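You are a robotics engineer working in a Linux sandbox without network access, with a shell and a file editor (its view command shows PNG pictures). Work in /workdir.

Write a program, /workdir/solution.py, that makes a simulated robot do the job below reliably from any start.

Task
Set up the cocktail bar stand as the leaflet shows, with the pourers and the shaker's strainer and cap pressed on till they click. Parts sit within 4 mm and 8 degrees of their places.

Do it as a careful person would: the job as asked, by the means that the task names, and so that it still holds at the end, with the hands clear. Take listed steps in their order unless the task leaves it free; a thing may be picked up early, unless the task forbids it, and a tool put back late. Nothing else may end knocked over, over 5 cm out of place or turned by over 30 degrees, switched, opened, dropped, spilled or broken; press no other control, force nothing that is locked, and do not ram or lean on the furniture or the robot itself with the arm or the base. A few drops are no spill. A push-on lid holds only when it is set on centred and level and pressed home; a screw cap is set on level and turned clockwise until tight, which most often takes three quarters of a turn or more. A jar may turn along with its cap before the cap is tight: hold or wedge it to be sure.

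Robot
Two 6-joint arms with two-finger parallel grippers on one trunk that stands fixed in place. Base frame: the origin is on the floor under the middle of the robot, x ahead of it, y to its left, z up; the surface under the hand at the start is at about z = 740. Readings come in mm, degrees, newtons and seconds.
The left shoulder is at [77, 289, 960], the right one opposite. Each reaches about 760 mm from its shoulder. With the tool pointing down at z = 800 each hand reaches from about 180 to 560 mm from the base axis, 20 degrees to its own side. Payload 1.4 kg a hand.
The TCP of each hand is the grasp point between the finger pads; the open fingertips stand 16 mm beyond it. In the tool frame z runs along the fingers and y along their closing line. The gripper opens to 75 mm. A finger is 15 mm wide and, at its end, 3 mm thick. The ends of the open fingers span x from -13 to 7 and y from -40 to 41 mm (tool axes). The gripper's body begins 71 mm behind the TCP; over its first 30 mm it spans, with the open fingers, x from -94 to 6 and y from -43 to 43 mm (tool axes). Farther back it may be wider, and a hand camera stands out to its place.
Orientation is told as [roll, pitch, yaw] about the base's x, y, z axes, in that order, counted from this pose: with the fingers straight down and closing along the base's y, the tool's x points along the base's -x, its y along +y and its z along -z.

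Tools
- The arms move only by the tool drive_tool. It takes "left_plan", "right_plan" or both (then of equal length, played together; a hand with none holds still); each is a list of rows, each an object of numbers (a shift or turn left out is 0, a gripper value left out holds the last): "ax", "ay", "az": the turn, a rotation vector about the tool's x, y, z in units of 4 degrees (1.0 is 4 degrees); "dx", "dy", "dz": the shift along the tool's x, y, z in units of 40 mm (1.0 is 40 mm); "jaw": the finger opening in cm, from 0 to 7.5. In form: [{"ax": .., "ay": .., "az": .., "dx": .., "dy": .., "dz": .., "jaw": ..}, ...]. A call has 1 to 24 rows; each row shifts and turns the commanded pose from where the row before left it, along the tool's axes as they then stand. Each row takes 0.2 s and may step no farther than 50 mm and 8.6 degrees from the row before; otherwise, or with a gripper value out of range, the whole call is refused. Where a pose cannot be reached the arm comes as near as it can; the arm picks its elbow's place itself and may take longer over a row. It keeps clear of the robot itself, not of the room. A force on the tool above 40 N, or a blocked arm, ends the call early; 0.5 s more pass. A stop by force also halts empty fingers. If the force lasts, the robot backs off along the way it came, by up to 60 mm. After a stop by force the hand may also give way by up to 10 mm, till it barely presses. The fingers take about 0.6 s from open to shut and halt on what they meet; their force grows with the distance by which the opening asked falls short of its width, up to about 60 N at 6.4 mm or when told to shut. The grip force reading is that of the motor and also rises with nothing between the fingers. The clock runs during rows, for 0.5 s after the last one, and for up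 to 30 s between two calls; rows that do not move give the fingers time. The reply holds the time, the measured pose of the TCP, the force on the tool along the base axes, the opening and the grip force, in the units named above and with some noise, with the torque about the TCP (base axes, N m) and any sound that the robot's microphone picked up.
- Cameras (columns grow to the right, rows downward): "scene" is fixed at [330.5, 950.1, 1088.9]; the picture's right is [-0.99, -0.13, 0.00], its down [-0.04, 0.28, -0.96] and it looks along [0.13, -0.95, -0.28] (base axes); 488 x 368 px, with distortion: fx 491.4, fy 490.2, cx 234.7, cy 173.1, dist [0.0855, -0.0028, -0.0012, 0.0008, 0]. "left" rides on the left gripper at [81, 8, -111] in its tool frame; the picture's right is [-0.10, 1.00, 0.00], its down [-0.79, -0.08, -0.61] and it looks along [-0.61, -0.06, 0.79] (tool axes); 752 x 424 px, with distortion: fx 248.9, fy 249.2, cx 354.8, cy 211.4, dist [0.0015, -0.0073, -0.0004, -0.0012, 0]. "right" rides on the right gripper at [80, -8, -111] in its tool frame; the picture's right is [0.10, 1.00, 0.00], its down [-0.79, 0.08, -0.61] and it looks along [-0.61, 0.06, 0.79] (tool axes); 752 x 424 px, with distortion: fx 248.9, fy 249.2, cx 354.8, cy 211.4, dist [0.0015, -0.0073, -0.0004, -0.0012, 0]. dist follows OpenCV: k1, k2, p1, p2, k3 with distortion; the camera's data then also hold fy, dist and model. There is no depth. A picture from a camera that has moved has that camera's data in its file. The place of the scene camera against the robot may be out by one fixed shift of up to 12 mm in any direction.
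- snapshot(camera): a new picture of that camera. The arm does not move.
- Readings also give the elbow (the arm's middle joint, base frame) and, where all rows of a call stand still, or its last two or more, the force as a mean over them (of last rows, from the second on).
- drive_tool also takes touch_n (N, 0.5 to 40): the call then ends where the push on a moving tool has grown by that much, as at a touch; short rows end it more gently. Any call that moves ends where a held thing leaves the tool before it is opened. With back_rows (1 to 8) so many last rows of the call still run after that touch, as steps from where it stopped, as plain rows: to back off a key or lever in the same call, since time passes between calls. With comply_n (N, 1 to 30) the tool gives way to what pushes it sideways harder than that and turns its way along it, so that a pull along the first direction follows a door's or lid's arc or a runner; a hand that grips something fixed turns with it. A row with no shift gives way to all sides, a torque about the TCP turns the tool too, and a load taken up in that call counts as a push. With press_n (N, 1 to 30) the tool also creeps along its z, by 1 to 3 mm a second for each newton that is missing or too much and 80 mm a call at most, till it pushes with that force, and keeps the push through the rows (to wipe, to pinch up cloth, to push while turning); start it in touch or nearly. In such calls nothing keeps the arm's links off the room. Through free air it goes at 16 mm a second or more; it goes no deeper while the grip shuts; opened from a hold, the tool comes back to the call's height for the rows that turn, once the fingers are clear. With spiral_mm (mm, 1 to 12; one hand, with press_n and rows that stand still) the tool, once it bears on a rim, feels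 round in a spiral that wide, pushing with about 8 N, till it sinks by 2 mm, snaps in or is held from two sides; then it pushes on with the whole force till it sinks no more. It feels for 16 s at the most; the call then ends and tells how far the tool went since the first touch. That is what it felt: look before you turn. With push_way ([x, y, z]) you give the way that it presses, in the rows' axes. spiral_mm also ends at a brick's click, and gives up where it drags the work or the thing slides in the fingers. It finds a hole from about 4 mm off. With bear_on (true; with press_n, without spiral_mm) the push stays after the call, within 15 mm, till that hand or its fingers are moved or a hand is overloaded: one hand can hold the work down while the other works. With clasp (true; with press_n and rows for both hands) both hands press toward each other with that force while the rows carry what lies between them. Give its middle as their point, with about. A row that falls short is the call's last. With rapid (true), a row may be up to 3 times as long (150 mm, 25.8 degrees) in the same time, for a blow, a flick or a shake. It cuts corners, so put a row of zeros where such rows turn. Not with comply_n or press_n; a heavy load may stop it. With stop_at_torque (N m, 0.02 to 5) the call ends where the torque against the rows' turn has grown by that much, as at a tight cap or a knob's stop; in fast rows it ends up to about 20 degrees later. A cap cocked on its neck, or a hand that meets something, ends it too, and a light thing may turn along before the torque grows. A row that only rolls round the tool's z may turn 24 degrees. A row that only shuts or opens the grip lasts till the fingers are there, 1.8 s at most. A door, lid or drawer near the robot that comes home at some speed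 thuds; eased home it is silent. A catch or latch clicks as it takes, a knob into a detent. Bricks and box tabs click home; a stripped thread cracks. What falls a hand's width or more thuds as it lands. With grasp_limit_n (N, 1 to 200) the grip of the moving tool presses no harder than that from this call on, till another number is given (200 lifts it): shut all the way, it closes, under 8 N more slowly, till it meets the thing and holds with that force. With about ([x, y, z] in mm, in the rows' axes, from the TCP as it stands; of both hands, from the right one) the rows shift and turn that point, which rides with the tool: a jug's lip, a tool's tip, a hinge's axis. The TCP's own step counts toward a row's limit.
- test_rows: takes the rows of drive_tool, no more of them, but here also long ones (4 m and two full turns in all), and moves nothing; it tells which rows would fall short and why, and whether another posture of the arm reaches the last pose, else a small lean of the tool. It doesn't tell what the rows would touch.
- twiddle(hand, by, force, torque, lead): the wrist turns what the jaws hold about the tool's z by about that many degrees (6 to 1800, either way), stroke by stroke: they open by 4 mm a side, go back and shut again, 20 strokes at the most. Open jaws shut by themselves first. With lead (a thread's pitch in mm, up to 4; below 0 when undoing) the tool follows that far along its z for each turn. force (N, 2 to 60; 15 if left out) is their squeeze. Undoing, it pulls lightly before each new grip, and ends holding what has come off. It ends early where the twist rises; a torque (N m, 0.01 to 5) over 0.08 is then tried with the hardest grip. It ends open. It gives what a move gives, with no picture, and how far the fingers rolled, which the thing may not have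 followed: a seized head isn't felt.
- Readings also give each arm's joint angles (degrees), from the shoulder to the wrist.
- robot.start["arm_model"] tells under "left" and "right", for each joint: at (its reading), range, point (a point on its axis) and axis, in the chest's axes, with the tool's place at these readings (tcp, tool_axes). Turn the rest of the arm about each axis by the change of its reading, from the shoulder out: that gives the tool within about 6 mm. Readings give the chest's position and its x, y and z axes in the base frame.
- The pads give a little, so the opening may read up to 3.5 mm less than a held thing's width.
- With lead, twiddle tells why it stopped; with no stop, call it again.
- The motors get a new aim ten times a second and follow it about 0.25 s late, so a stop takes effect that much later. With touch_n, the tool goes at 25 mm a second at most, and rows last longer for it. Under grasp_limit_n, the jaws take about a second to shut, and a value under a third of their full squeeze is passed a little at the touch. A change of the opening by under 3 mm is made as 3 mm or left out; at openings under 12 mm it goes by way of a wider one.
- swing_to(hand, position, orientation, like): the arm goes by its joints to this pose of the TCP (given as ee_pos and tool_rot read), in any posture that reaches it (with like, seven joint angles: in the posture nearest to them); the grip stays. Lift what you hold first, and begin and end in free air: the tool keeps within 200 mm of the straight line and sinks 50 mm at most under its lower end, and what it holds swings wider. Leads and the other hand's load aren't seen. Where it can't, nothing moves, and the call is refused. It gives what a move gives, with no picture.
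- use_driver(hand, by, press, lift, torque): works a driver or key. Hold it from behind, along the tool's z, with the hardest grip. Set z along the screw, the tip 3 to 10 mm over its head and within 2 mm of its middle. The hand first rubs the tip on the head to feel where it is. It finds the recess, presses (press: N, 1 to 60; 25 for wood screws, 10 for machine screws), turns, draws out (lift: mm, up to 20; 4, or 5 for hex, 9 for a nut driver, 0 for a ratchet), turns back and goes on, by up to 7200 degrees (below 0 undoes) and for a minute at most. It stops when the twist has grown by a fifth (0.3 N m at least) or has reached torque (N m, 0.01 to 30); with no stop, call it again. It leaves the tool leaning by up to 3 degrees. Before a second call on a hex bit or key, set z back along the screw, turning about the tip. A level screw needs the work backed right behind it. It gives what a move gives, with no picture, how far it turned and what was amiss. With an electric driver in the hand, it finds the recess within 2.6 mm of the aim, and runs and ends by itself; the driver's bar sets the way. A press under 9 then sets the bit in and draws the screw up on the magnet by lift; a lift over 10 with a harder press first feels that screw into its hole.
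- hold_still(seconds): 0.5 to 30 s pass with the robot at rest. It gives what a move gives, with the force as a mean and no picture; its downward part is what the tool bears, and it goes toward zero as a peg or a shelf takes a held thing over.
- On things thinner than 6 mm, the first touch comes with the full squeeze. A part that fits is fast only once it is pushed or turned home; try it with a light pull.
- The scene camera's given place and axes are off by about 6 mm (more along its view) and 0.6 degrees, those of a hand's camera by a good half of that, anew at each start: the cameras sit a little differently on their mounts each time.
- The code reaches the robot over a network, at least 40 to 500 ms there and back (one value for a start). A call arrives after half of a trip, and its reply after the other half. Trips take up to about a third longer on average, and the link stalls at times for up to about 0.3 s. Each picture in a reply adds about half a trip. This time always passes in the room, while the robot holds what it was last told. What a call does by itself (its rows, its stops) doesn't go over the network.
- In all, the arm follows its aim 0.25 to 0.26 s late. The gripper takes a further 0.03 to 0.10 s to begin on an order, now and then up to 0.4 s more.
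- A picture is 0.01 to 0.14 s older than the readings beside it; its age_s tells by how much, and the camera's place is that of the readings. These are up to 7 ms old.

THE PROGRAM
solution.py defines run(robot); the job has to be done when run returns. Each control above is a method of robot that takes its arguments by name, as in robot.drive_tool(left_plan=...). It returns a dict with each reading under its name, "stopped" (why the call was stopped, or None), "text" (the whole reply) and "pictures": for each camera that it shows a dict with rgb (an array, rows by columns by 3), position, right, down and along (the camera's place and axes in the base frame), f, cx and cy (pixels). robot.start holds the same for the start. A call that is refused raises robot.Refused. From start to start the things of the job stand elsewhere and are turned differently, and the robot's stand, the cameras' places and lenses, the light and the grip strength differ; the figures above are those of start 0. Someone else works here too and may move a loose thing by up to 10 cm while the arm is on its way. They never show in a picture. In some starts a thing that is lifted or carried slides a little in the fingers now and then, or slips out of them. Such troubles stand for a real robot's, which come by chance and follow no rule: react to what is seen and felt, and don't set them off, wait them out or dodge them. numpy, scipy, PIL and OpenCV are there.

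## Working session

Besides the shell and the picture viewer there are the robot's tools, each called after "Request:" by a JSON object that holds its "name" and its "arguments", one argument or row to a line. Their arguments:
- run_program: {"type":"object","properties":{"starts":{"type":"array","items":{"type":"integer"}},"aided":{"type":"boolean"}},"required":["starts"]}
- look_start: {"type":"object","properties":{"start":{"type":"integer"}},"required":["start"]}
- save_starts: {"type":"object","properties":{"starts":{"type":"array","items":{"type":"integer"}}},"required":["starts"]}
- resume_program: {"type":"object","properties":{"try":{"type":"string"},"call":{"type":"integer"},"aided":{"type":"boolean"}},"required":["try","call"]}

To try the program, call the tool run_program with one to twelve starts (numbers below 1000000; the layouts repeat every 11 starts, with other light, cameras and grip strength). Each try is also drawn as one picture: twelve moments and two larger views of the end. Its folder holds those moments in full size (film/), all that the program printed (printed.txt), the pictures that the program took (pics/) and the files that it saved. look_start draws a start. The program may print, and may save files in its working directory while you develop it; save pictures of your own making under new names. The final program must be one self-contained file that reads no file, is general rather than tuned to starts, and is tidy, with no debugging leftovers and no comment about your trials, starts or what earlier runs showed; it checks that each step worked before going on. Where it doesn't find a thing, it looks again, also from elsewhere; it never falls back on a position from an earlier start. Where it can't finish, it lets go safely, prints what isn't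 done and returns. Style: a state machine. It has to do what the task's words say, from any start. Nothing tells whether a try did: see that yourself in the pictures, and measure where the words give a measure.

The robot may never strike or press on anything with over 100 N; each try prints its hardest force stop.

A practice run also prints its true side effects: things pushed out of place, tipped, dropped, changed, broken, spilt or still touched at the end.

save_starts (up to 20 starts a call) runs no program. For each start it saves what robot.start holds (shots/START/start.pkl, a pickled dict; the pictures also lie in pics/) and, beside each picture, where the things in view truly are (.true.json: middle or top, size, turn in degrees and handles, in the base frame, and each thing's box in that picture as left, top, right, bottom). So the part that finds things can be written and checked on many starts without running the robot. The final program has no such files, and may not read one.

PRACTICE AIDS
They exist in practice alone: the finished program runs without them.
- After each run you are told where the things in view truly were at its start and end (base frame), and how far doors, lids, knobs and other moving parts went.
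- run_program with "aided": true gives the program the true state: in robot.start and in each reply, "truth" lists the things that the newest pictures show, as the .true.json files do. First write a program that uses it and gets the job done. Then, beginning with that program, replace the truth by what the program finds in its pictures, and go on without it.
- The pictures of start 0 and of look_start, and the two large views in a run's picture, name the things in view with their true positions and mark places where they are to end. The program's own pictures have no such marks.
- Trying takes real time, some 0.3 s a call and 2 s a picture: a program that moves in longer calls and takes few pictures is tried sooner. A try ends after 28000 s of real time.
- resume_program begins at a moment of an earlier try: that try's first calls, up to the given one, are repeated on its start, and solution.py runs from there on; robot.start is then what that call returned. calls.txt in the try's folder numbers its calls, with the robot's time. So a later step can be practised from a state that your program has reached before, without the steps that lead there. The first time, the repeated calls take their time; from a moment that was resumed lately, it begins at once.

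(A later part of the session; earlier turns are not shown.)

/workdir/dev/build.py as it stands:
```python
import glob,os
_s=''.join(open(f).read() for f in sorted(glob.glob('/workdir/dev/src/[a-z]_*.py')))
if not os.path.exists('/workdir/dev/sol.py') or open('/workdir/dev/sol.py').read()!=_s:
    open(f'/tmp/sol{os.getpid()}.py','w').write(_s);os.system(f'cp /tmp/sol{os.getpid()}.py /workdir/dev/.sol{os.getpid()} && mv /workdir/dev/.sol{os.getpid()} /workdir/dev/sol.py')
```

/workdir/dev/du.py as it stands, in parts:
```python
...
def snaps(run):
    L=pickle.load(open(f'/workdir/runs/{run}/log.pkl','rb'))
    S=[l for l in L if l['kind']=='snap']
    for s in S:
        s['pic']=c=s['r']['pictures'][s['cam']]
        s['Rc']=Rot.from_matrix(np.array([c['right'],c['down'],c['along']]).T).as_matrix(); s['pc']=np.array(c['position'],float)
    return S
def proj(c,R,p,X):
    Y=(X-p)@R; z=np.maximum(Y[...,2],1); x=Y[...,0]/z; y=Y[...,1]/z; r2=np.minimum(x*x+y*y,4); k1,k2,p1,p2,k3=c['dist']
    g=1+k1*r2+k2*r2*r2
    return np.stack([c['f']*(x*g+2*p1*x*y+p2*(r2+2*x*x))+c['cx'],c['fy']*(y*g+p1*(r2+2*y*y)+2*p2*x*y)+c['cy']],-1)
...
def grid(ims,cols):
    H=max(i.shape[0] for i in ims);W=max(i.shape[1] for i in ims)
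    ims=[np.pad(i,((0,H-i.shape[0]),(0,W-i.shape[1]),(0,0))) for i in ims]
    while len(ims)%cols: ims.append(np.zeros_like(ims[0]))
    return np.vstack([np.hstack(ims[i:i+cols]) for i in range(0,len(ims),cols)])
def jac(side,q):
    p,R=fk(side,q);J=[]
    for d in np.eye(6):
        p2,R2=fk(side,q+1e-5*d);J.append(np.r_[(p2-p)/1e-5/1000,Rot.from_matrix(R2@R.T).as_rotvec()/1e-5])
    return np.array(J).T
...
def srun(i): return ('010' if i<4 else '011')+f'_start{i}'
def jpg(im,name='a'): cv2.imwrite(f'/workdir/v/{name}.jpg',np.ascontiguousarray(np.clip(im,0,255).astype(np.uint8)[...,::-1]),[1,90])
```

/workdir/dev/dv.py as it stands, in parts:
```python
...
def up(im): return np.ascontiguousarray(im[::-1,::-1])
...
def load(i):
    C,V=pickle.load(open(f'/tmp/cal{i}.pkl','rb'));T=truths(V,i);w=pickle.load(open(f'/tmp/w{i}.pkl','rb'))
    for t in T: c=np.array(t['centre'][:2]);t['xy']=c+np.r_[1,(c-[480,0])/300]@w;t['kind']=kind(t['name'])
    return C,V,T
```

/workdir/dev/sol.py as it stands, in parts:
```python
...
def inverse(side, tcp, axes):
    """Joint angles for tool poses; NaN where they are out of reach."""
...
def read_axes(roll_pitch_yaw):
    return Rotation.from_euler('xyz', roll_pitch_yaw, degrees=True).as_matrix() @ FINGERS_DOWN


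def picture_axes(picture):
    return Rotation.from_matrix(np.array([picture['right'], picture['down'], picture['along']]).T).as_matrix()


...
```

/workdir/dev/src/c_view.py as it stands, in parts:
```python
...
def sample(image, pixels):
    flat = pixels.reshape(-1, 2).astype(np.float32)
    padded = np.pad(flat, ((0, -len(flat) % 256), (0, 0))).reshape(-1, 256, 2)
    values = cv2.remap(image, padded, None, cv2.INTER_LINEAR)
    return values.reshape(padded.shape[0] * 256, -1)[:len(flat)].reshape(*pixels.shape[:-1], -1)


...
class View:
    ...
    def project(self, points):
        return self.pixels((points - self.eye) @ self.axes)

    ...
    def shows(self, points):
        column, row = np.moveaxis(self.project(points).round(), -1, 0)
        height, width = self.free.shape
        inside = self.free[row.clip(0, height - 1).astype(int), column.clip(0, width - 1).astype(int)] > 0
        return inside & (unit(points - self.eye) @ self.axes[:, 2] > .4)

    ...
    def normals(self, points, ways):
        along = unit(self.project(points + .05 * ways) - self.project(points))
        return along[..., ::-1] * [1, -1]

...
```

```bash
cd /workdir/dev; cat > t.py <<'E'
from dv import *
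import lib1
from du import jac
for run in ('006_start4','007_start4','008_start4','010_start0','011_start7'):
    L=pickle.load(open(f'/workdir/runs/{run}/log.pkl','rb'))
    A=[];B=[]
    for l in L:
        if l['kind']!='move' or l['cmd'][-1] is None: continue
        r=l['r'];s=l['side'];q=inverse(s,np.array(r[s+'_ee_pos']),read_axes(r[s+'_tool_rot']))
        tau=-jac(s,q).T@np.r_[r[s+'_contact_force'],r[s+'_wrist_torque']]
        A.append(l['cmd'][-1]-q);B.append(tau)
    A=np.array(A);B=np.array(B);ok=np.abs(A).max(1)<.1;A=A[ok];B=B[ok]
    out=[]
    for j in range(6):
        M=np.c_[A[:,j],np.ones(len(A))];w=np.linalg.lstsq(M,B[:,j],rcond=None)[0];out.append((w[0],w[1],(B[:,j]-M@w).std(),np.degrees(A[:,j].mean()),np.degrees(A[:,j].std())))
    print(run,len(A));print(np.array(out).T)
L=pickle.load(open(f'/workdir/runs/009_start4/log.pkl','rb'))
print([l for l in L if l['kind']=='press'][0]['r']['text'])
print([l for l in L if l['kind']=='press'][0]['r'].keys())
E
python3 t.py; cat ../runs/009_start4/printed.txt | cut -c1-260 | tail -45
```

```text
006_start4 106
[[18.23 11.44 32.85 11.41  6.35  4.42]
 [ 0.02 -0.13  0.02 -0.11  0.02  0.01]
 [ 0.24  0.43  0.55  0.5   0.09  0.03]
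 [ 0.02 -0.01 -0.35 -0.03 -0.05 -0.02]
 [ 0.3   1.12  0.59  0.65  0.59  0.45]]
007_start4 54
[[  4.39 -11.71  55.03 -27.37  -0.47   2.27]
 [ -0.    -0.06   0.05  -0.08  -0.01  -0.  ]
 [  0.32   0.46   0.59   0.77   0.11   0.1 ]
 [ -0.05   0.11  -0.16  -0.    -0.05   0.02]
 [  0.3    1.27   0.96   0.8    0.81   0.61]]
008_start4 155
[[13.76 -6.33 22.33 -4.6  -0.5   1.96]
 [ 0.01  0.01  0.16  0.04 -0.02  0.  ]
 [ 0.22  0.38  0.66  0.56  0.1   0.07]
 [-0.11  0.14 -0.32  0.4  -0.09 -0.09]
 [ 0.32  0.98  1.02  1.58  0.69  0.57]]
010_start0 23
[[ 27.46 -17.97  54.04  -0.25   4.18   4.12]
 [  0.03  -0.15  -0.16  -0.4    0.01   0.  ]
 [  0.2    0.25   0.61   0.77   0.1    0.09]
 [ -0.02   0.38  -0.38  -0.05  -0.03   0.08]
 [  0.24   0.99   0.8    0.67   0.72   0.77]]
011_start7 23
[[ 29.93 -23.65  65.58  -2.5    4.97   4.21]
 [ -0.05  -0.06  -0.03  -0.45  -0.02   0.  ]
 [  0.23   0.23   0.58   0.82   0.1    0.09]
 [  0.02   0.48  -0.45  -0.2   -0.01   0.01]
 [  0.25   0.98   0.78   0.74   0.73   0.82]]
clock: 44.0
left_ee_pos: [494.5, 143.1, 848.4]
left_tool_rot: [-1.6, -17.6, -12.2]
left_contact_force: [-2.0, -0.4, 5.7]
left_mean force: [-0.67, 0.52, 6.74]
left_wrist_torque: [0.03, 0.1, 0.03]
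left_width: 17.4
left_gripper_force: 55.3
left_joint angles: [19.4, 39.8, 0.0, 80.6, 41.9, 90.6, 6.8]
left_elbow: [238.0, 237.3, 1162.8]
right_ee_pos: [291.8, -414.6, 959.0]
right_tool_rot: [-0.3, 1.0, -0.5]
right_contact_force: [0.4, -0.4, 0.6]
right_mean force: [-0.02, -0.01, -0.03]
right_wrist_torque: [0.01, -0.02, -0.01]
right_width: 75.0
right_gripper_force: 0.1
right_joint angles: [-22.3, 6.8, 0.0, 102.3, 71.7, 90.7, -21.8]
right_elbow: [107.1, -318.8, 1222.0]
left joints allow a turn about the tool's z of: [130.0, -110.0]
the left tool went since the first touch: [-2.4, 1.5, 0.8]
chest position: [-0.2, 0.0, 960.1]
chest axes: [[1.0, 0.0, 0.0001], [0.0, 1.0, 0.0], [-0.0001, 0.0, 1.0]]
dict_keys(['stopped', 'text', 'clock', 'left_ee_pos', 'left_tool_rot', 'left_contact_force', 'left_mean force', 'left_wrist_torque', 'left_width', 'left_gripper_force', 'left_joint angles', 'left_elbow', 'right_ee_pos', 'right_tool_rot', 'right_contact_force', 'right_mean force', 'right_wrist_torque', 'right_width', 'right_gripper_force', 'right_joint angles', 'right_elbow', "left joints allow a turn about the tool's z of", 'the left tool went since the first touch', 'chest position', 'chest axes', 'truth', 'pictures'])
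press 23.4s 44.0 [490.1 147.4 849.4] [ -0.9 -17.1 -14.6] F [-2.  -0.4  5.7] w 17.4 55.3 {'left_mean force': [-0.67, 0.52, 6.74], 'right_mean force': [-0.02, -0.01, -0.03], 'the left tool went since the first touch': [-2.4, 1.5, 0.8]}
["left joints allow a turn about the tool's z of: [130.0, -110.0]", 'the left tool went since the first touch: [-2.4, 1.5, 0.8]', 'chest position: [-0.2, 0.0, 960.1]', 'chest axes: [[1.0, 0.0, 0.0001], [0.0, 1.0, 0.0], [-0.0001, 0.0, 1.0]]']
  tip-hole [  4.51   1.11 -16.14]
TRUTH [('red bitters bottle', [485.0, 144.0, 804.0], 1, 54.0, [756.0, 852.0]), ('red bitters bottle', [485.0, 144.0, 804.0], 1, 54.0, [756.0, 852.0])]
grip      45.4 [486.3 149.9 840.2] [ -0.7 -15.5 -14.7] F [ 0.8 -1.   2.7] w 40.3 0.6 {'left_mean force': [-1.01, -0.56, 3.0], 'right_mean force': [0.15, 0.06, -0.42]}
TRUTH [('red bitters bottle', [486.0, 144.0, 803.0], 0, 54.0, [756.0, 851.0]), ('red bitters bottle', [486.0, 144.0, 803.0], 0, 54.0, [756.0, 851.0])]
back      47.0 [463.4 157.9 875.3] [ -0.6 -12.4 -14.7] F [-0.2  0.5 -1.1] w 40.3 0.0 {}
sync      47.8 [460.9 158.1 874.8] [ -0.5 -11.9 -14.7] F [ 1.  -0.6  0.6] w 40.3 0.0 {}
   fine [ 2.11  0.1  -2.68]
   fine [-1.08 -1.21 -4.23]
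down      59.2 [508.6 528.8 839.8] [  0.4 -16.1  15.1] F [ 0.1 -0.1  1.3] w 50.4 0.1 {}
adj       60.1 [504.8 527.3 828.5] [  0.3 -15.6  15.2] F [0.5 0.1 1.6] w 50.4 0.1 {}
adj       60.9 [506.7 527.3 824.7] [  0.3 -15.9  15.1] F [-1.4 -0.1  1. ] w 50.4 0.0 {}
grip      62.4 [506.7 527.5 823.9] [  0.4 -15.8  15.1] F [-3.5 -1.9  2.7] w 33.0 55.9 {'left_mean force': [-2.54, -1.42, 1.53], 'right_mean force': [-0.07, 0.08, -0.22]}
up        64.2 [506.3 526.8 877.6] [  0.1 -14.5  15.2] F [-2.2 -0.9 -2.7] w 33.0 56.2 {}
tip [22.68 -1.12 80.73]
   fine [ 4.62 -1.3   2.78]
   fine [-0.41 -0.12 -0.17]
press 18.3s 95.5 [486.6 214.7 854.8] [ -0.3 -17.4 -14.7] F [-5.5 -0.8  5.6] w 32.8 55.0 {'left_mean force': [-1.64, 0.24, 7.17], 'right_mean force': [0.01, -0.07, -0.04], 'the left tool went since the first touch': [-1.6, 1.0, 0.0]}
["left joints allow a turn about the tool's z of: [120.0, -120.0]", 'the left tool went since the first touch: [-1.6, 1.0, 0.0]', 'chest position: [-0.2, -0.1, 960.1]', 'chest axes: [[1.0, 0.0, 0.0001], [0.0, 1.0, 0.0001], [-0.0001, -0.0001, 1.0]]']
  tip-hole [ 6.94  1.68 -1.03]
TRUTH [('green bitters bottle', [487.0, 210.0, 819.0], 2, 82.0, [770.0, 868.0]), ('green bitters bottle', [487.0, 210.0, 819.0], 2, 82.0, [770.0, 867.0])]
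grip      96.9 [485.8 218.2 843.2] [ -0.5 -16.2 -14.7] F [-2.1  0.   0.9] w 40.3 0.0 {'left_mean force': [-3.68, -0.91, 3.0], 'right_mean force': [0.18, 0.15, -0.18]}
TRUTH [('green bitters bottle', [470.0, 202.0, 808.0], 27, 83.0, [754.0, 863.0]), ('green bitters bottle', [470.0, 202.0, 808.0], 27, 83.0, [754.0, 863.0])]
back      98.4 [469.2 221.9 883.2] [ -0.3 -15.2 -14.7] F [ 0.6 -0.3 -0.4] w 40.3 0.0 {}
sync      99.3 [466.2 221.  882.8] [ -0.5 -14.5 -14.8] F [0.3 0.3 0.4] w 40.3 0.1 {}
   fine [ 2.73 -0.19 -1.21]
   fine [-0.47 -0.22 -2.38]
down      109.5 [429.9 521.9 838.3] [  0.5 -11.   14.9] F [-0.1  0.4  0.9] w 50.4 0.1 {}
adj       110.3 [426.2 520.3 827.9] [  0.4 -10.7  14.9] F [-0.2 -0.6  1.9] w 50.4 0.0 {}
adj       111.1 [428.1 520.7 826.5] [  0.5 -11.   14.9] F [ 0.1 -0.3  1.1] w 50.4 0.1 {}
grip      112.6 [435.  524.8 829.4] [  1.2 -13.1  14.7] F [1.  1.1 2.9] w 0.0 43.6 {'left_mean force': [0.57, 0.02, 3.17], 'right_mean force': [0.08, 0.4, -0.01]}
up        114.3 [423.3 517.3 875.8] [ 0.1 -9.2 14.8] F [ 0.3 -0.2 -1.6] w 0.0 42.9 {}
tip [28.99 -4.33 85.01]
   fine [ 2.49 -0.39  0.27]
   fine [-3.27 -0.1  -4.19]
   fine [ 0.71 -0.69  1.71]
press 8.3s 139.8 [495.4 279.  801.6] [  1.3 -14.2 -15.2] F [-0.5 -0.3  1.4] w 0.0 43.1 {'left_mean force': [-0.09, 0.01, 1.33], 'right_mean force': [0.04, 0.04, 0.03]}
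['right_elbow: [107.1, -318.8, 1222.0]', "left joints allow a turn about the tool's z of: [110.0, -130.0]", 'chest position: [-0.1, 0.0, 960.1]', 'chest axes: [[1.0, 0.0, 0.0], [0.0, 1.0, 0.0], [0.0, 0.0, 1.0]]']
  tip-hole [  6.41   3.61 -60.03]
TRUTH [('orange bitters bottle', [425.0, 521.0, 787.0], 0, -100.0, [740.0, 835.0]), ('orange bitters bottle', [425.0, 521.0, 787.0], 0, -100.0, [740.0, 835.0])]
grip      141.2 [495.7 278.7 801.4] [  1.4 -14.3 -15.3] F [-0.2 -0.4  0.6] w 39.9 0.1 {'left_mean force': [0.41, -0.3, 1.45], 'right_mean force': [0.06, 0.0, 0.01]}
TRUTH [('orange bitters bottle', [425.0, 521.0, 787.0], 0, -100.0, [740.0, 835.0]), ('orange bitters bottle', [425.0, 521.0, 787.0], 0, -100.0, [740.0, 835.0])]
back      142.8 [478.7 279.6 840.2] [  1.1 -13.  -15.2] F [ 0.8 -0.2 -2.3] w 39.9 0.1 {}
sync      143.6 [476.2 279.5 840. ] [  1.1 -12.4 -15.2] F [0.5 0.7 0.3] w 39.9 0.1 {}
```

```bash
cd /workdir/dev; cat e2.py; cat > t.py <<'E'
from dv import *
import matplotlib
E
python3 -c "import matplotlib" 2>&1; cat > t.py <<'E'
from dv import *
L=pickle.load(open(f'/workdir/runs/006_start4/log.pkl','rb'))
prev=None
for l in L[:75]:
    if l['kind']!='move': continue
    r=l['r'];s=l['side'];q=np.degrees(inverse(s,np.array(r[s+'_ee_pos']),read_axes(r[s+'_tool_rot'])));c=np.degrees(l['cmd'][-1])
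    if prev: print(len(l['cmd']),'dc',(c-prev[0]).round(2),'dq',(q-prev[1]).round(2),'lag',(c-q).round(2))
    prev=c,q
E
python3 t.py | sed 's/  */ /g'
```

```text
def run(robot):
    rng = np.random.default_rng(0)
    for side in ('left', 'right'):
        A = Arm(robot, side)
        print('fk check', fk(side, A.q)[0] - A.p, np.degrees(ik(side, A.p, A.R) - A.q))
        sg = 1 if side == 'left' else -1
        for P, rp in (([450, 200 * sg, 930], [0, -10, -10 * sg]), ([560, 60 * sg, 950], [0, -35, -25 * sg])):
            A.go(P, rpy2R(rp), hold=2); q0 = A.cq.copy()
            print('pose', np.degrees(q0), 'err', np.degrees(A.q - q0))
            for v in list(np.arange(0, 2.6, .5)) + list(np.arange(2, -2.6, -.5)) + list(np.arange(-2, 0.1, .5)):
                A.goq([q0 + np.radians(v)])
                print('%5.1f' % v, np.degrees(A.q - q0), A.F, A.r[side + '_wrist_torque'])
            for amp in (2, 3):
              for rep in range(2):
                n = 14
                A.goq([q0 + np.radians(amp * (1 - k / n) * (1, 1, -1, -1)[k % 4]) * np.array([1, -1, 1, 1, 1, 1]) * (1 - 2 * rep) * .6 for k in range(n + 1)])
                print('dither', amp, np.degrees(A.q - q0), A.p - P)
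        A.go([300, 300 * sg, 960], rpy2R([0, 0, 0]))
    save()
Traceback (most recent call last):
  File "<string>", line 1, in <module>
    import matplotlib
ModuleNotFoundError: No module named 'matplotlib'
1 dc [-0. 0. -0. 0. -0. -0.] dq [ 0. 0.02 -0.04 0.01 -0. 0. ] lag [-0.19 0.95 -0.95 -0.45 0.7 -0.38]
1 dc [0.5 0.5 0.5 0.5 0.5 0.5] dq [ 0.22 0.42 0.05 -0.05 0.35 0.11] lag [ 0.09 1.03 -0.5 0.09 0.84 0.01]
1 dc [0.5 0.5 0.5 0.5 0.5 0.5] dq [0.39 0.65 0.09 0.29 0.39 0.28] lag [ 0.2 0.88 -0.09 0.3 0.95 0.23]
1 dc [0.5 0.5 0.5 0.5 0.5 0.5] dq [ 0.43 0.33 -0.09 0.49 0.61 0.32] lag [0.27 1.05 0.5 0.32 0.84 0.41]
1 dc [0.5 0.5 0.5 0.5 0.5 0.5] dq [0.43 0.29 0.59 0.23 0.39 0.42] lag [0.34 1.26 0.41 0.58 0.94 0.49]
1 dc [0.5 0.5 0.5 0.5 0.5 0.5] dq [0.56 0.65 0.35 0.52 0.69 0.45] lag [0.28 1.11 0.56 0.56 0.75 0.54]
1 dc [-0.5 -0.5 -0.5 -0.5 -0.5 -0.5] dq [-0.2 0.06 -0.11 0.26 0.09 0. ] lag [-0.02 0.55 0.17 -0.2 0.16 0.04]
1 dc [-0.5 -0.5 -0.5 -0.5 -0.5 -0.5] dq [-0.09 -0.07 0.12 -0.16 -0.2 0.01] lag [-0.43 0.13 -0.45 -0.54 -0.14 -0.47]
1 dc [-0.5 -0.5 -0.5 -0.5 -0.5 -0.5] dq [-0.52 -0.1 -0.09 -0.5 -0.05 -0.22] lag [-0.41 -0.27 -0.86 -0.54 -0.59 -0.75]
1 dc [-0.5 -0.5 -0.5 -0.5 -0.5 -0.5] dq [-0.44 0.05 -0.97 -0.19 -0.4 -0.43] lag [-0.47 -0.82 -0.39 -0.85 -0.69 -0.82]
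1 dc [-0.5 -0.5 -0.5 -0.5 -0.5 -0.5] dq [-0.52 0.03 -0.5 -0.36 -0.58 -0.61] lag [-0.44 -1.35 -0.39 -0.99 -0.61 -0.71]
1 dc [-0.5 -0.5 -0.5 -0.5 -0.5 -0.5] dq [-0.8 -0.18 -0.2 -0.53 -0.25 -0.68] lag [-0.14 -1.68 -0.69 -0.96 -0.86 -0.52]
1 dc [-0.5 -0.5 -0.5 -0.5 -0.5 -0.5] dq [-0.23 -0.37 -0.83 -0.35 -0.62 -0.41] lag [-0.41 -1.8 -0.36 -1.11 -0.74 -0.61]
1 dc [-0.5 -0.5 -0.5 -0.5 -0.5 -0.5] dq [-0.71 -0.64 -0.2 -0.81 -0.33 -0.67] lag [-0.2 -1.67 -0.67 -0.8 -0.91 -0.44]
1 dc [-0.5 -0.5 -0.5 -0.5 -0.5 -0.5] dq [-0.27 -0.19 -0.93 -0.17 -0.78 -0.44] lag [-0.44 -1.98 -0.24 -1.13 -0.63 -0.51]
1 dc [-0.5 -0.5 -0.5 -0.5 -0.5 -0.5] dq [-0.82 -0.87 -0.21 -0.79 -0.24 -0.65] lag [-0.12 -1.61 -0.53 -0.85 -0.89 -0.36]
1 dc [0.5 0.5 0.5 0.5 0.5 0.5] dq [ 0.23 -0.16 0.04 -0.5 -0.14 0.05] lag [ 0.15 -0.95 -0.07 0.15 -0.24 0.1 ]
1 dc [0.5 0.5 0.5 0.5 0.5 0.5] dq [ 0.39 0.1 -0.03 0.14 0.03 0.18] lag [ 0.26 -0.55 0.46 0.51 0.23 0.42]
1 dc [0.5 0.5 0.5 0.5 0.5 0.5] dq [ 0.4 -0.05 0.44 0.34 0.13 0.37] lag [ 0.36 -0. 0.52 0.67 0.6 0.55]
1 dc [0.5 0.5 0.5 0.5 0.5 0.5] dq [0.63 0.03 0.56 0.56 0.25 0.59] lag [0.23 0.47 0.45 0.62 0.85 0.46]
1 dc [0.5 0.5 0.5 0.5 0.5 0.5] dq [0.42 0.03 0.74 0.39 0.51 0.39] lag [0.31 0.94 0.21 0.73 0.84 0.57]
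15 dc [0. 0. 0. 0. 0. 0.] dq [0.24 0.46 0.18 0.95 1.08 0.51] lag [ 0.07 0.47 0.03 -0.22 -0.23 0.06]
15 dc [0. 0. 0. 0. 0. 0.] dq [ 0.12 0.2 0.15 -0.17 -0.22 0.01] lag [-0.05 0.27 -0.11 -0.06 -0.02 0.05]
15 dc [0. 0. 0. 0. 0. 0.] dq [-0.01 0.31 0.03 -0.24 -0.04 0.19] lag [-0.04 -0.04 -0.14 0.18 0.02 -0.14]
15 dc [0. 0. 0. 0. 0. 0.] dq [ 0.03 -0.04 -0.44 0.48 0.01 -0.07] lag [-0.07 -0. 0.3 -0.29 0.01 -0.07]
6 dc [-11.49 13.31 -21.13 -17.21 -0.32 3.58] dq [-11.43 12. -19.87 -16.45 -0.11 3.19] lag [-0.13 1.32 -0.97 -1.05 -0.2 0.31]
1 dc [ 0. 0. -0. 0. 0. -0.] dq [ 0.02 -0.1 0.18 -0.19 -0.06 0.1 ] lag [-0.15 1.41 -1.15 -0.86 -0.14 0.21]
1 dc [0.5 0.5 0.5 0.5 0.5 0.5] dq [ 0.22 0.11 0.1 -0.41 0.18 0.19] lag [ 0.13 1.8 -0.75 0.04 0.19 0.53]
1 dc [0.5 0.5 0.5 0.5 0.5 0.5] dq [ 0.29 0.86 -0.02 0.05 0.11 0.56] lag [ 0.34 1.44 -0.23 0.49 0.58 0.46]
1 dc [0.5 0.5 0.5 0.5 0.5 0.5] dq [0.52 0.65 0.03 0.32 0.42 0.44] lag [0.32 1.3 0.24 0.67 0.66 0.52]
1 dc [0.5 0.5 0.5 0.5 0.5 0.5] dq [0.67 0.42 0.07 0.59 0.11 0.49] lag [0.15 1.38 0.67 0.58 1.05 0.54]
1 dc [0.5 0.5 0.5 0.5 0.5 0.5] dq [0.29 0.55 0.79 0.53 0.84 0.53] lag [0.36 1.33 0.39 0.55 0.71 0.51]
1 dc [-0.5 -0.5 -0.5 -0.5 -0.5 -0.5] dq [-0.13 -0.11 0.19 -0.09 0.07 0.06] lag [-0. 0.94 -0.31 0.14 0.15 -0.05]
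1 dc [-0.5 -0.5 -0.5 -0.5 -0.5 -0.5] dq [-0.15 0.06 -0.19 0.14 -0.17 -0.22] lag [-0.35 0.38 -0.62 -0.5 -0.18 -0.33]
1 dc [-0.5 -0.5 -0.5 -0.5 -0.5 -0.5] dq [-0.62 -0.06 -1.28 -0.04 -0.11 -0.37] lag [-0.23 -0.06 0.16 -0.96 -0.56 -0.46]
1 dc [-0.5 -0.5 -0.5 -0.5 -0.5 -0.5] dq [-0.52 -0.09 0.12 -0.91 -0.14 -0.45] lag [-0.22 -0.47 -0.46 -0.55 -0.92 -0.51]
1 dc [-0.5 -0.5 -0.5 -0.5 -0.5 -0.5] dq [-0.58 0.01 -0.2 -0.09 -0.34 -0.58] lag [-0.14 -0.98 -0.76 -0.96 -1.08 -0.44]
1 dc [-0.5 -0.5 -0.5 -0.5 -0.5 -0.5] dq [-0.26 -0.12 -0.82 -0.36 -0.84 -0.38] lag [-0.37 -1.37 -0.44 -1.1 -0.74 -0.55]
1 dc [-0.5 -0.5 -0.5 -0.5 -0.5 -0.5] dq [-0.57 0.12 -0.33 -0.6 -0.4 -0.71] lag [-0.31 -1.99 -0.6 -1. -0.84 -0.34]
1 dc [-0.5 -0.5 -0.5 -0.5 -0.5 -0.5] dq [-0.37 -0.61 -0.37 -0.53 -0.51 -0.19] lag [-0.44 -1.88 -0.73 -0.97 -0.83 -0.65]
1 dc [-0.5 -0.5 -0.5 -0.5 -0.5 -0.5] dq [-0.68 -0.38 -0.83 -0.13 -0.58 -0.75] lag [-0.27 -2. -0.4 -1.34 -0.75 -0.4 ]
1 dc [-0.5 -0.5 -0.5 -0.5 -0.5 -0.5] dq [-0.23 -0.94 -0.09 -1.01 -0.71 -0.2 ] lag [-0.54 -1.56 -0.8 -0.83 -0.54 -0.7 ]
1 dc [0.5 0.5 0.5 0.5 0.5 0.5] dq [ 0.12 -0.12 0.19 -0.26 -0.01 0.02] lag [-0.16 -0.94 -0.49 -0.07 -0.03 -0.23]
1 dc [0.5 0.5 0.5 0.5 0.5 0.5] dq [ 0.18 0.16 -0.16 0.21 0.04 0.05] lag [ 0.16 -0.59 0.17 0.22 0.43 0.22]
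1 dc [0.5 0.5 0.5 0.5 0.5 0.5] dq [ 0.56 -0.07 0.25 0.04 0.06 0.27] lag [ 0.1 -0.02 0.43 0.68 0.86 0.45]
1 dc [0.5 0.5 0.5 0.5 0.5 0.5] dq [0.24 0.03 0.5 0.31 0.61 0.56] lag [0.36 0.45 0.42 0.87 0.75 0.39]
1 dc [0.5 0.5 0.5 0.5 0.5 0.5] dq [0.56 0.02 0.6 0.79 0.61 0.18] lag [0.3 0.93 0.32 0.58 0.64 0.71]
15 dc [0. 0. 0. 0. 0. 0.] dq [0.36 0.55 0.15 0.82 0.55 0.84] lag [-0.06 0.38 0.16 -0.24 0.09 -0.13]
15 dc [0. 0. 0. 0. 0. 0.] dq [ 0.18 -0.03 0.96 -0.32 0.06 -0.1 ] lag [-0.24 0.41 -0.79 0.08 0.03 -0.03]
15 dc [0. 0. 0. 0. 0. 0.] dq [-0.14 0.5 -0.74 -0.06 0.11 0.14] lag [-0.1 -0.09 -0.06 0.14 -0.08 -0.17]
15 dc [0. 0. 0. 0. 0. 0.] dq [-0.03 0.09 0.33 -0.02 -0.07 -0.19] lag [-0.07 -0.17 -0.39 0.16 -0.01 0.02]
8 dc [ 25.72 -40.62 50.54 25.07 -0.41 0.59] dq [ 25.24 -40.19 49.01 25.07 -0.21 -0.8 ] lag [ 0.41 -0.6 1.14 0.15 -0.22 1.41]
8 dc [ 14.23 27.3 -29.41 -7.87 -0.73 4.17] dq [ 14.78 25.65 -27.47 -7.6 -0.31 5.32] lag [-0.14 1.05 -0.8 -0.11 -0.64 0.25]
1 dc [ 0. 0. -0. 0. 0. 0.] dq [0. 0. 0. 0. 0. 0.] lag [-0.14 1.05 -0.8 -0.11 -0.64 0.25]
1 dc [0.5 0.5 0.5 0.5 0.5 0.5] dq [0.16 0.43 0.13 0.13 0.11 0.26] lag [ 0.2 1.12 -0.43 0.26 -0.24 0.49]
1 dc [0.5 0.5 0.5 0.5 0.5 0.5] dq [ 0.21 0.34 -0.02 0.27 0.1 0.31] lag [0.49 1.28 0.1 0.49 0.16 0.68]
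1 dc [0.5 0.5 0.5 0.5 0.5 0.5] dq [0.81 0.77 0.12 0.61 0.04 0.62] lag [0.18 1.01 0.48 0.38 0.62 0.56]
1 dc [0.5 0.5 0.5 0.5 0.5 0.5] dq [0.41 0.08 0.84 0.13 0.46 0.32] lag [0.27 1.43 0.13 0.75 0.66 0.74]
1 dc [0.5 0.5 0.5 0.5 0.5 0.5] dq [0.46 0.78 0.09 0.56 0.46 0.97] lag [0.31 1.15 0.55 0.68 0.7 0.27]
1 dc [-0.5 -0.5 -0.5 -0.5 -0.5 -0.5] dq [-0.2 -0.01 0.1 0.01 0.01 0. ] lag [ 0.01 0.66 -0.05 0.17 0.19 -0.23]
1 dc [-0.5 -0.5 -0.5 -0.5 -0.5 -0.5] dq [-0.25 -0.04 0.01 -0.05 -0.1 -0.15] lag [-0.24 0.2 -0.56 -0.28 -0.21 -0.59]
1 dc [-0.5 -0.5 -0.5 -0.5 -0.5 -0.5] dq [-0.29 0.01 -0.11 -0.37 -0.22 -0.39] lag [-0.45 -0.31 -0.95 -0.41 -0.49 -0.69]
1 dc [-0.5 -0.5 -0.5 -0.5 -0.5 -0.5] dq [-0.48 -0.11 -0.46 -0.27 -0.54 -0.49] lag [-0.47 -0.7 -0.99 -0.64 -0.46 -0.7 ]
1 dc [-0.5 -0.5 -0.5 -0.5 -0.5 -0.5] dq [-0.63 0.01 -0.59 -0.5 -0.22 -0.63] lag [-0.34 -1.21 -0.9 -0.64 -0.73 -0.57]
1 dc [-0.5 -0.5 -0.5 -0.5 -0.5 -0.5] dq [-0.52 -0.04 -0.66 -0.46 -0.62 -0.53] lag [-0.32 -1.67 -0.74 -0.68 -0.61 -0.54]
1 dc [-0.5 -0.5 -0.5 -0.5 -0.5 -0.5] dq [-0.46 -0.27 -0.53 -0.48 -0.5 -0.57] lag [-0.36 -1.9 -0.71 -0.71 -0.61 -0.47]
1 dc [-0.5 -0.5 -0.5 -0.5 -0.5 -0.5] dq [-0.58 -0.41 -0.75 -0.33 -0.26 -0.68] lag [-0.28 -1.99 -0.46 -0.88 -0.85 -0.29]
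1 dc [-0.5 -0.5 -0.5 -0.5 -0.5 -0.5] dq [-0.33 -1.07 0. -0.99 -0.8 -0.05] lag [-0.45 -1.42 -0.96 -0.39 -0.55 -0.73]
1 dc [-0.5 -0.5 -0.5 -0.5 -0.5 -0.5] dq [-0.71 -0.36 -0.23 -0.42 -0.35 -0.79] lag [-0.24 -1.56 -1.23 -0.47 -0.7 -0.44]
1 dc [0.5 0.5 0.5 0.5 0.5 0.5] dq [ 0.17 0.03 -0.1 -0.03 0. -0.03] lag [ 0.09 -1.09 -0.63 0.06 -0.2 0.09]
1 dc [0.5 0.5 0.5 0.5 0.5 0.5] dq [ 0.28 0.02 0.03 -0.04 0.03 0.27] lag [ 0.31 -0.61 -0.16 0.61 0.27 0.32]
1 dc [0.5 0.5 0.5 0.5 0.5 0.5] dq [ 0.53 -0.05 0.18 0.28 0.19 0.52] lag [ 0.28 -0.06 0.16 0.83 0.58 0.3 ]
1 dc [0.5 0.5 0.5 0.5 0.5 0.5] dq [0.52 0.05 0.74 0.2 0.4 0.22] lag [ 0.26 0.39 -0.08 1.13 0.68 0.58]
1 dc [0.5 0.5 0.5 0.5 0.5 0.5] dq [ 0.33 0.14 -0.16 1. 0.52 0.63] lag [0.43 0.76 0.58 0.62 0.65 0.45]
```

```bash
cd /workdir/dev; cat > t.py <<'E'
from dv import *
from du import proj
S=snaps('008_start4');ims=[]
st=pickle.load(open('/workdir/shots/0/start.pkl','rb'));c=st['pictures']['scene']
s2=[s for s in snaps(srun(0)) if s['cam']!='scene']
cands=[(S[16]['pic'],S[16]['Rc'],S[16]['pc'],1),(c,picture_axes(c),np.array(c['position']),0)]+[(s2[k]['pic'],s2[k]['Rc'],s2[k]['pc'],1) for k in (4,9)]
for c,R,p,u in cands:
    im=((c['rgb'][...,:3]/255.)**.55*255).astype(np.uint8).copy()
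    for (x,z),col in (((130,920),(255,0,0)),((130,870),(0,255,0)),((130,740),(0,0,255)),((160,740),(255,255,0))):
        X=np.c_[np.full(41,x),np.linspace(-400,400,41),np.full(41,z)]
        for a,ok in zip(proj(c,R,p,X),(X-p)@R[:,2]>30):
            if ok and np.abs(a).max()<2000: cv2.circle(im,tuple(a.astype(int).tolist()),2,col,-1)
    ims.append(up(im) if u else im)
jpg(cv2.resize(grid(ims,2),None,fx=.9,fy=.9,interpolation=cv2.INTER_AREA))
E
python3 t.py
```

```text
(no output)
```

View /workdir/v/a.jpg

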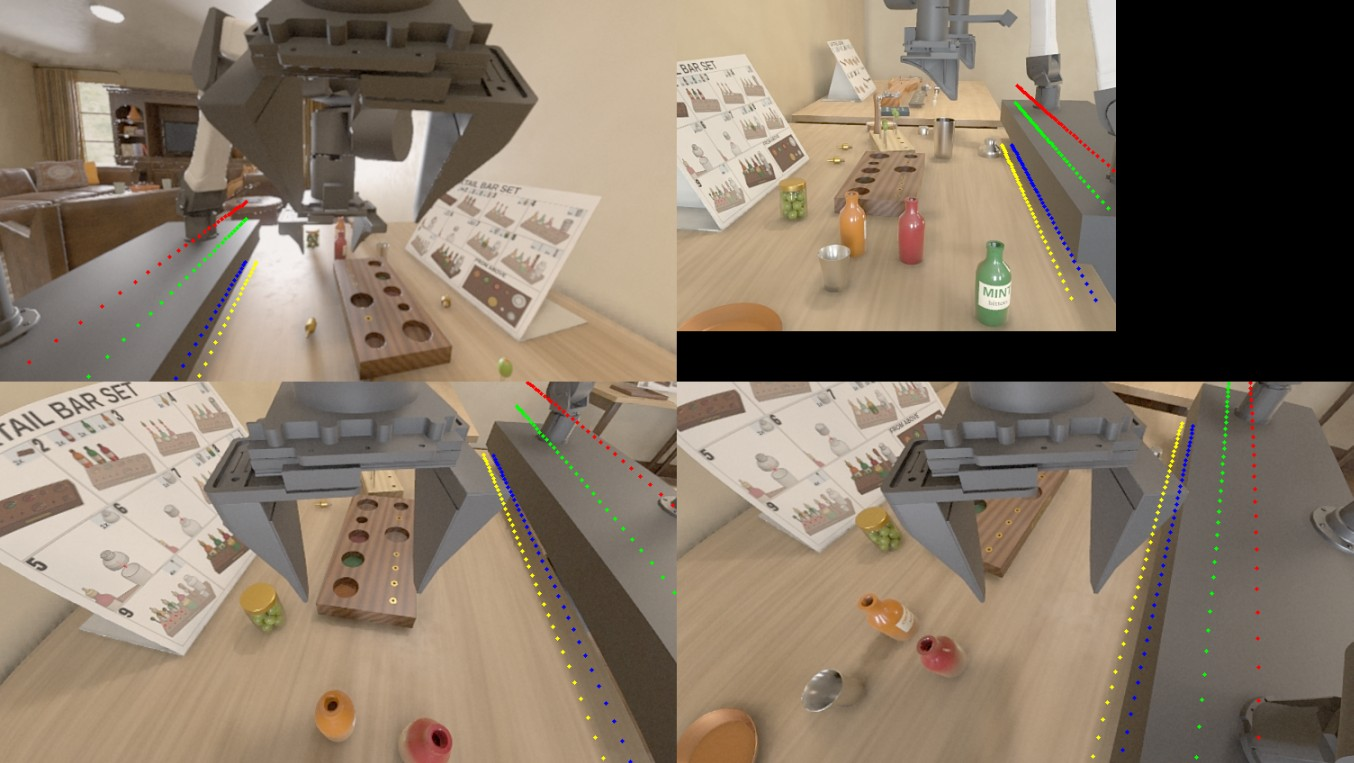

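```bash
cd /workdir/dev; cat > t.py <<'E'
from dv import *
for i in (0,4,10):
    C,V,T=load(i);X,Z=np.mgrid[90:220:2,700:940:2];tot=0*X*1.;W=0*X+1.
    ys=np.linspace(-350,350,36)
    P=np.stack([X[...,None]+0*ys,0*X[...,None]+ys,Z[...,None]+0*ys],-1).reshape(-1,3).astype(float)
    for v in V:
        ok=v.shows(P);g=cv2.GaussianBlur(np.log(v.rgb.mean(2).astype(np.float32)+10),(0,0),1)
        n=v.normals(P,np.array([0,1.,0]));u=v.project(P)
        e=np.abs(sample(g,u+1.5*n)-sample(g,u-1.5*n))[:,0].clip(0,.25)
        tot+=(e*ok).reshape(*X.shape,-1).sum(-1);W+=ok.reshape(*X.shape,-1).sum(-1)
    s=(tot/(W+20)).astype(np.float32);pk=(s==cv2.dilate(s,np.ones((7,7))))
    print(i,C.stand.origin,[(int(X[pk][k]),int(Z[pk][k]),round(float(s[pk][k]),3)) for k in np.argsort(-s[pk])[:4]])
E
python3 t.py
```

```text
0 [447.91  49.91 770.  ] [(160, 856, 0.152), (114, 746, 0.146), (160, 790, 0.137), (160, 740, 0.136)]
4 [447.16 149.06 770.  ] [(158, 790, 0.162), (160, 858, 0.162), (106, 738, 0.144), (132, 710, 0.135)]
10 [548.83  98.66 770.  ] [(208, 734, 0.193), (160, 856, 0.182), (160, 792, 0.165), (114, 746, 0.147)]
```

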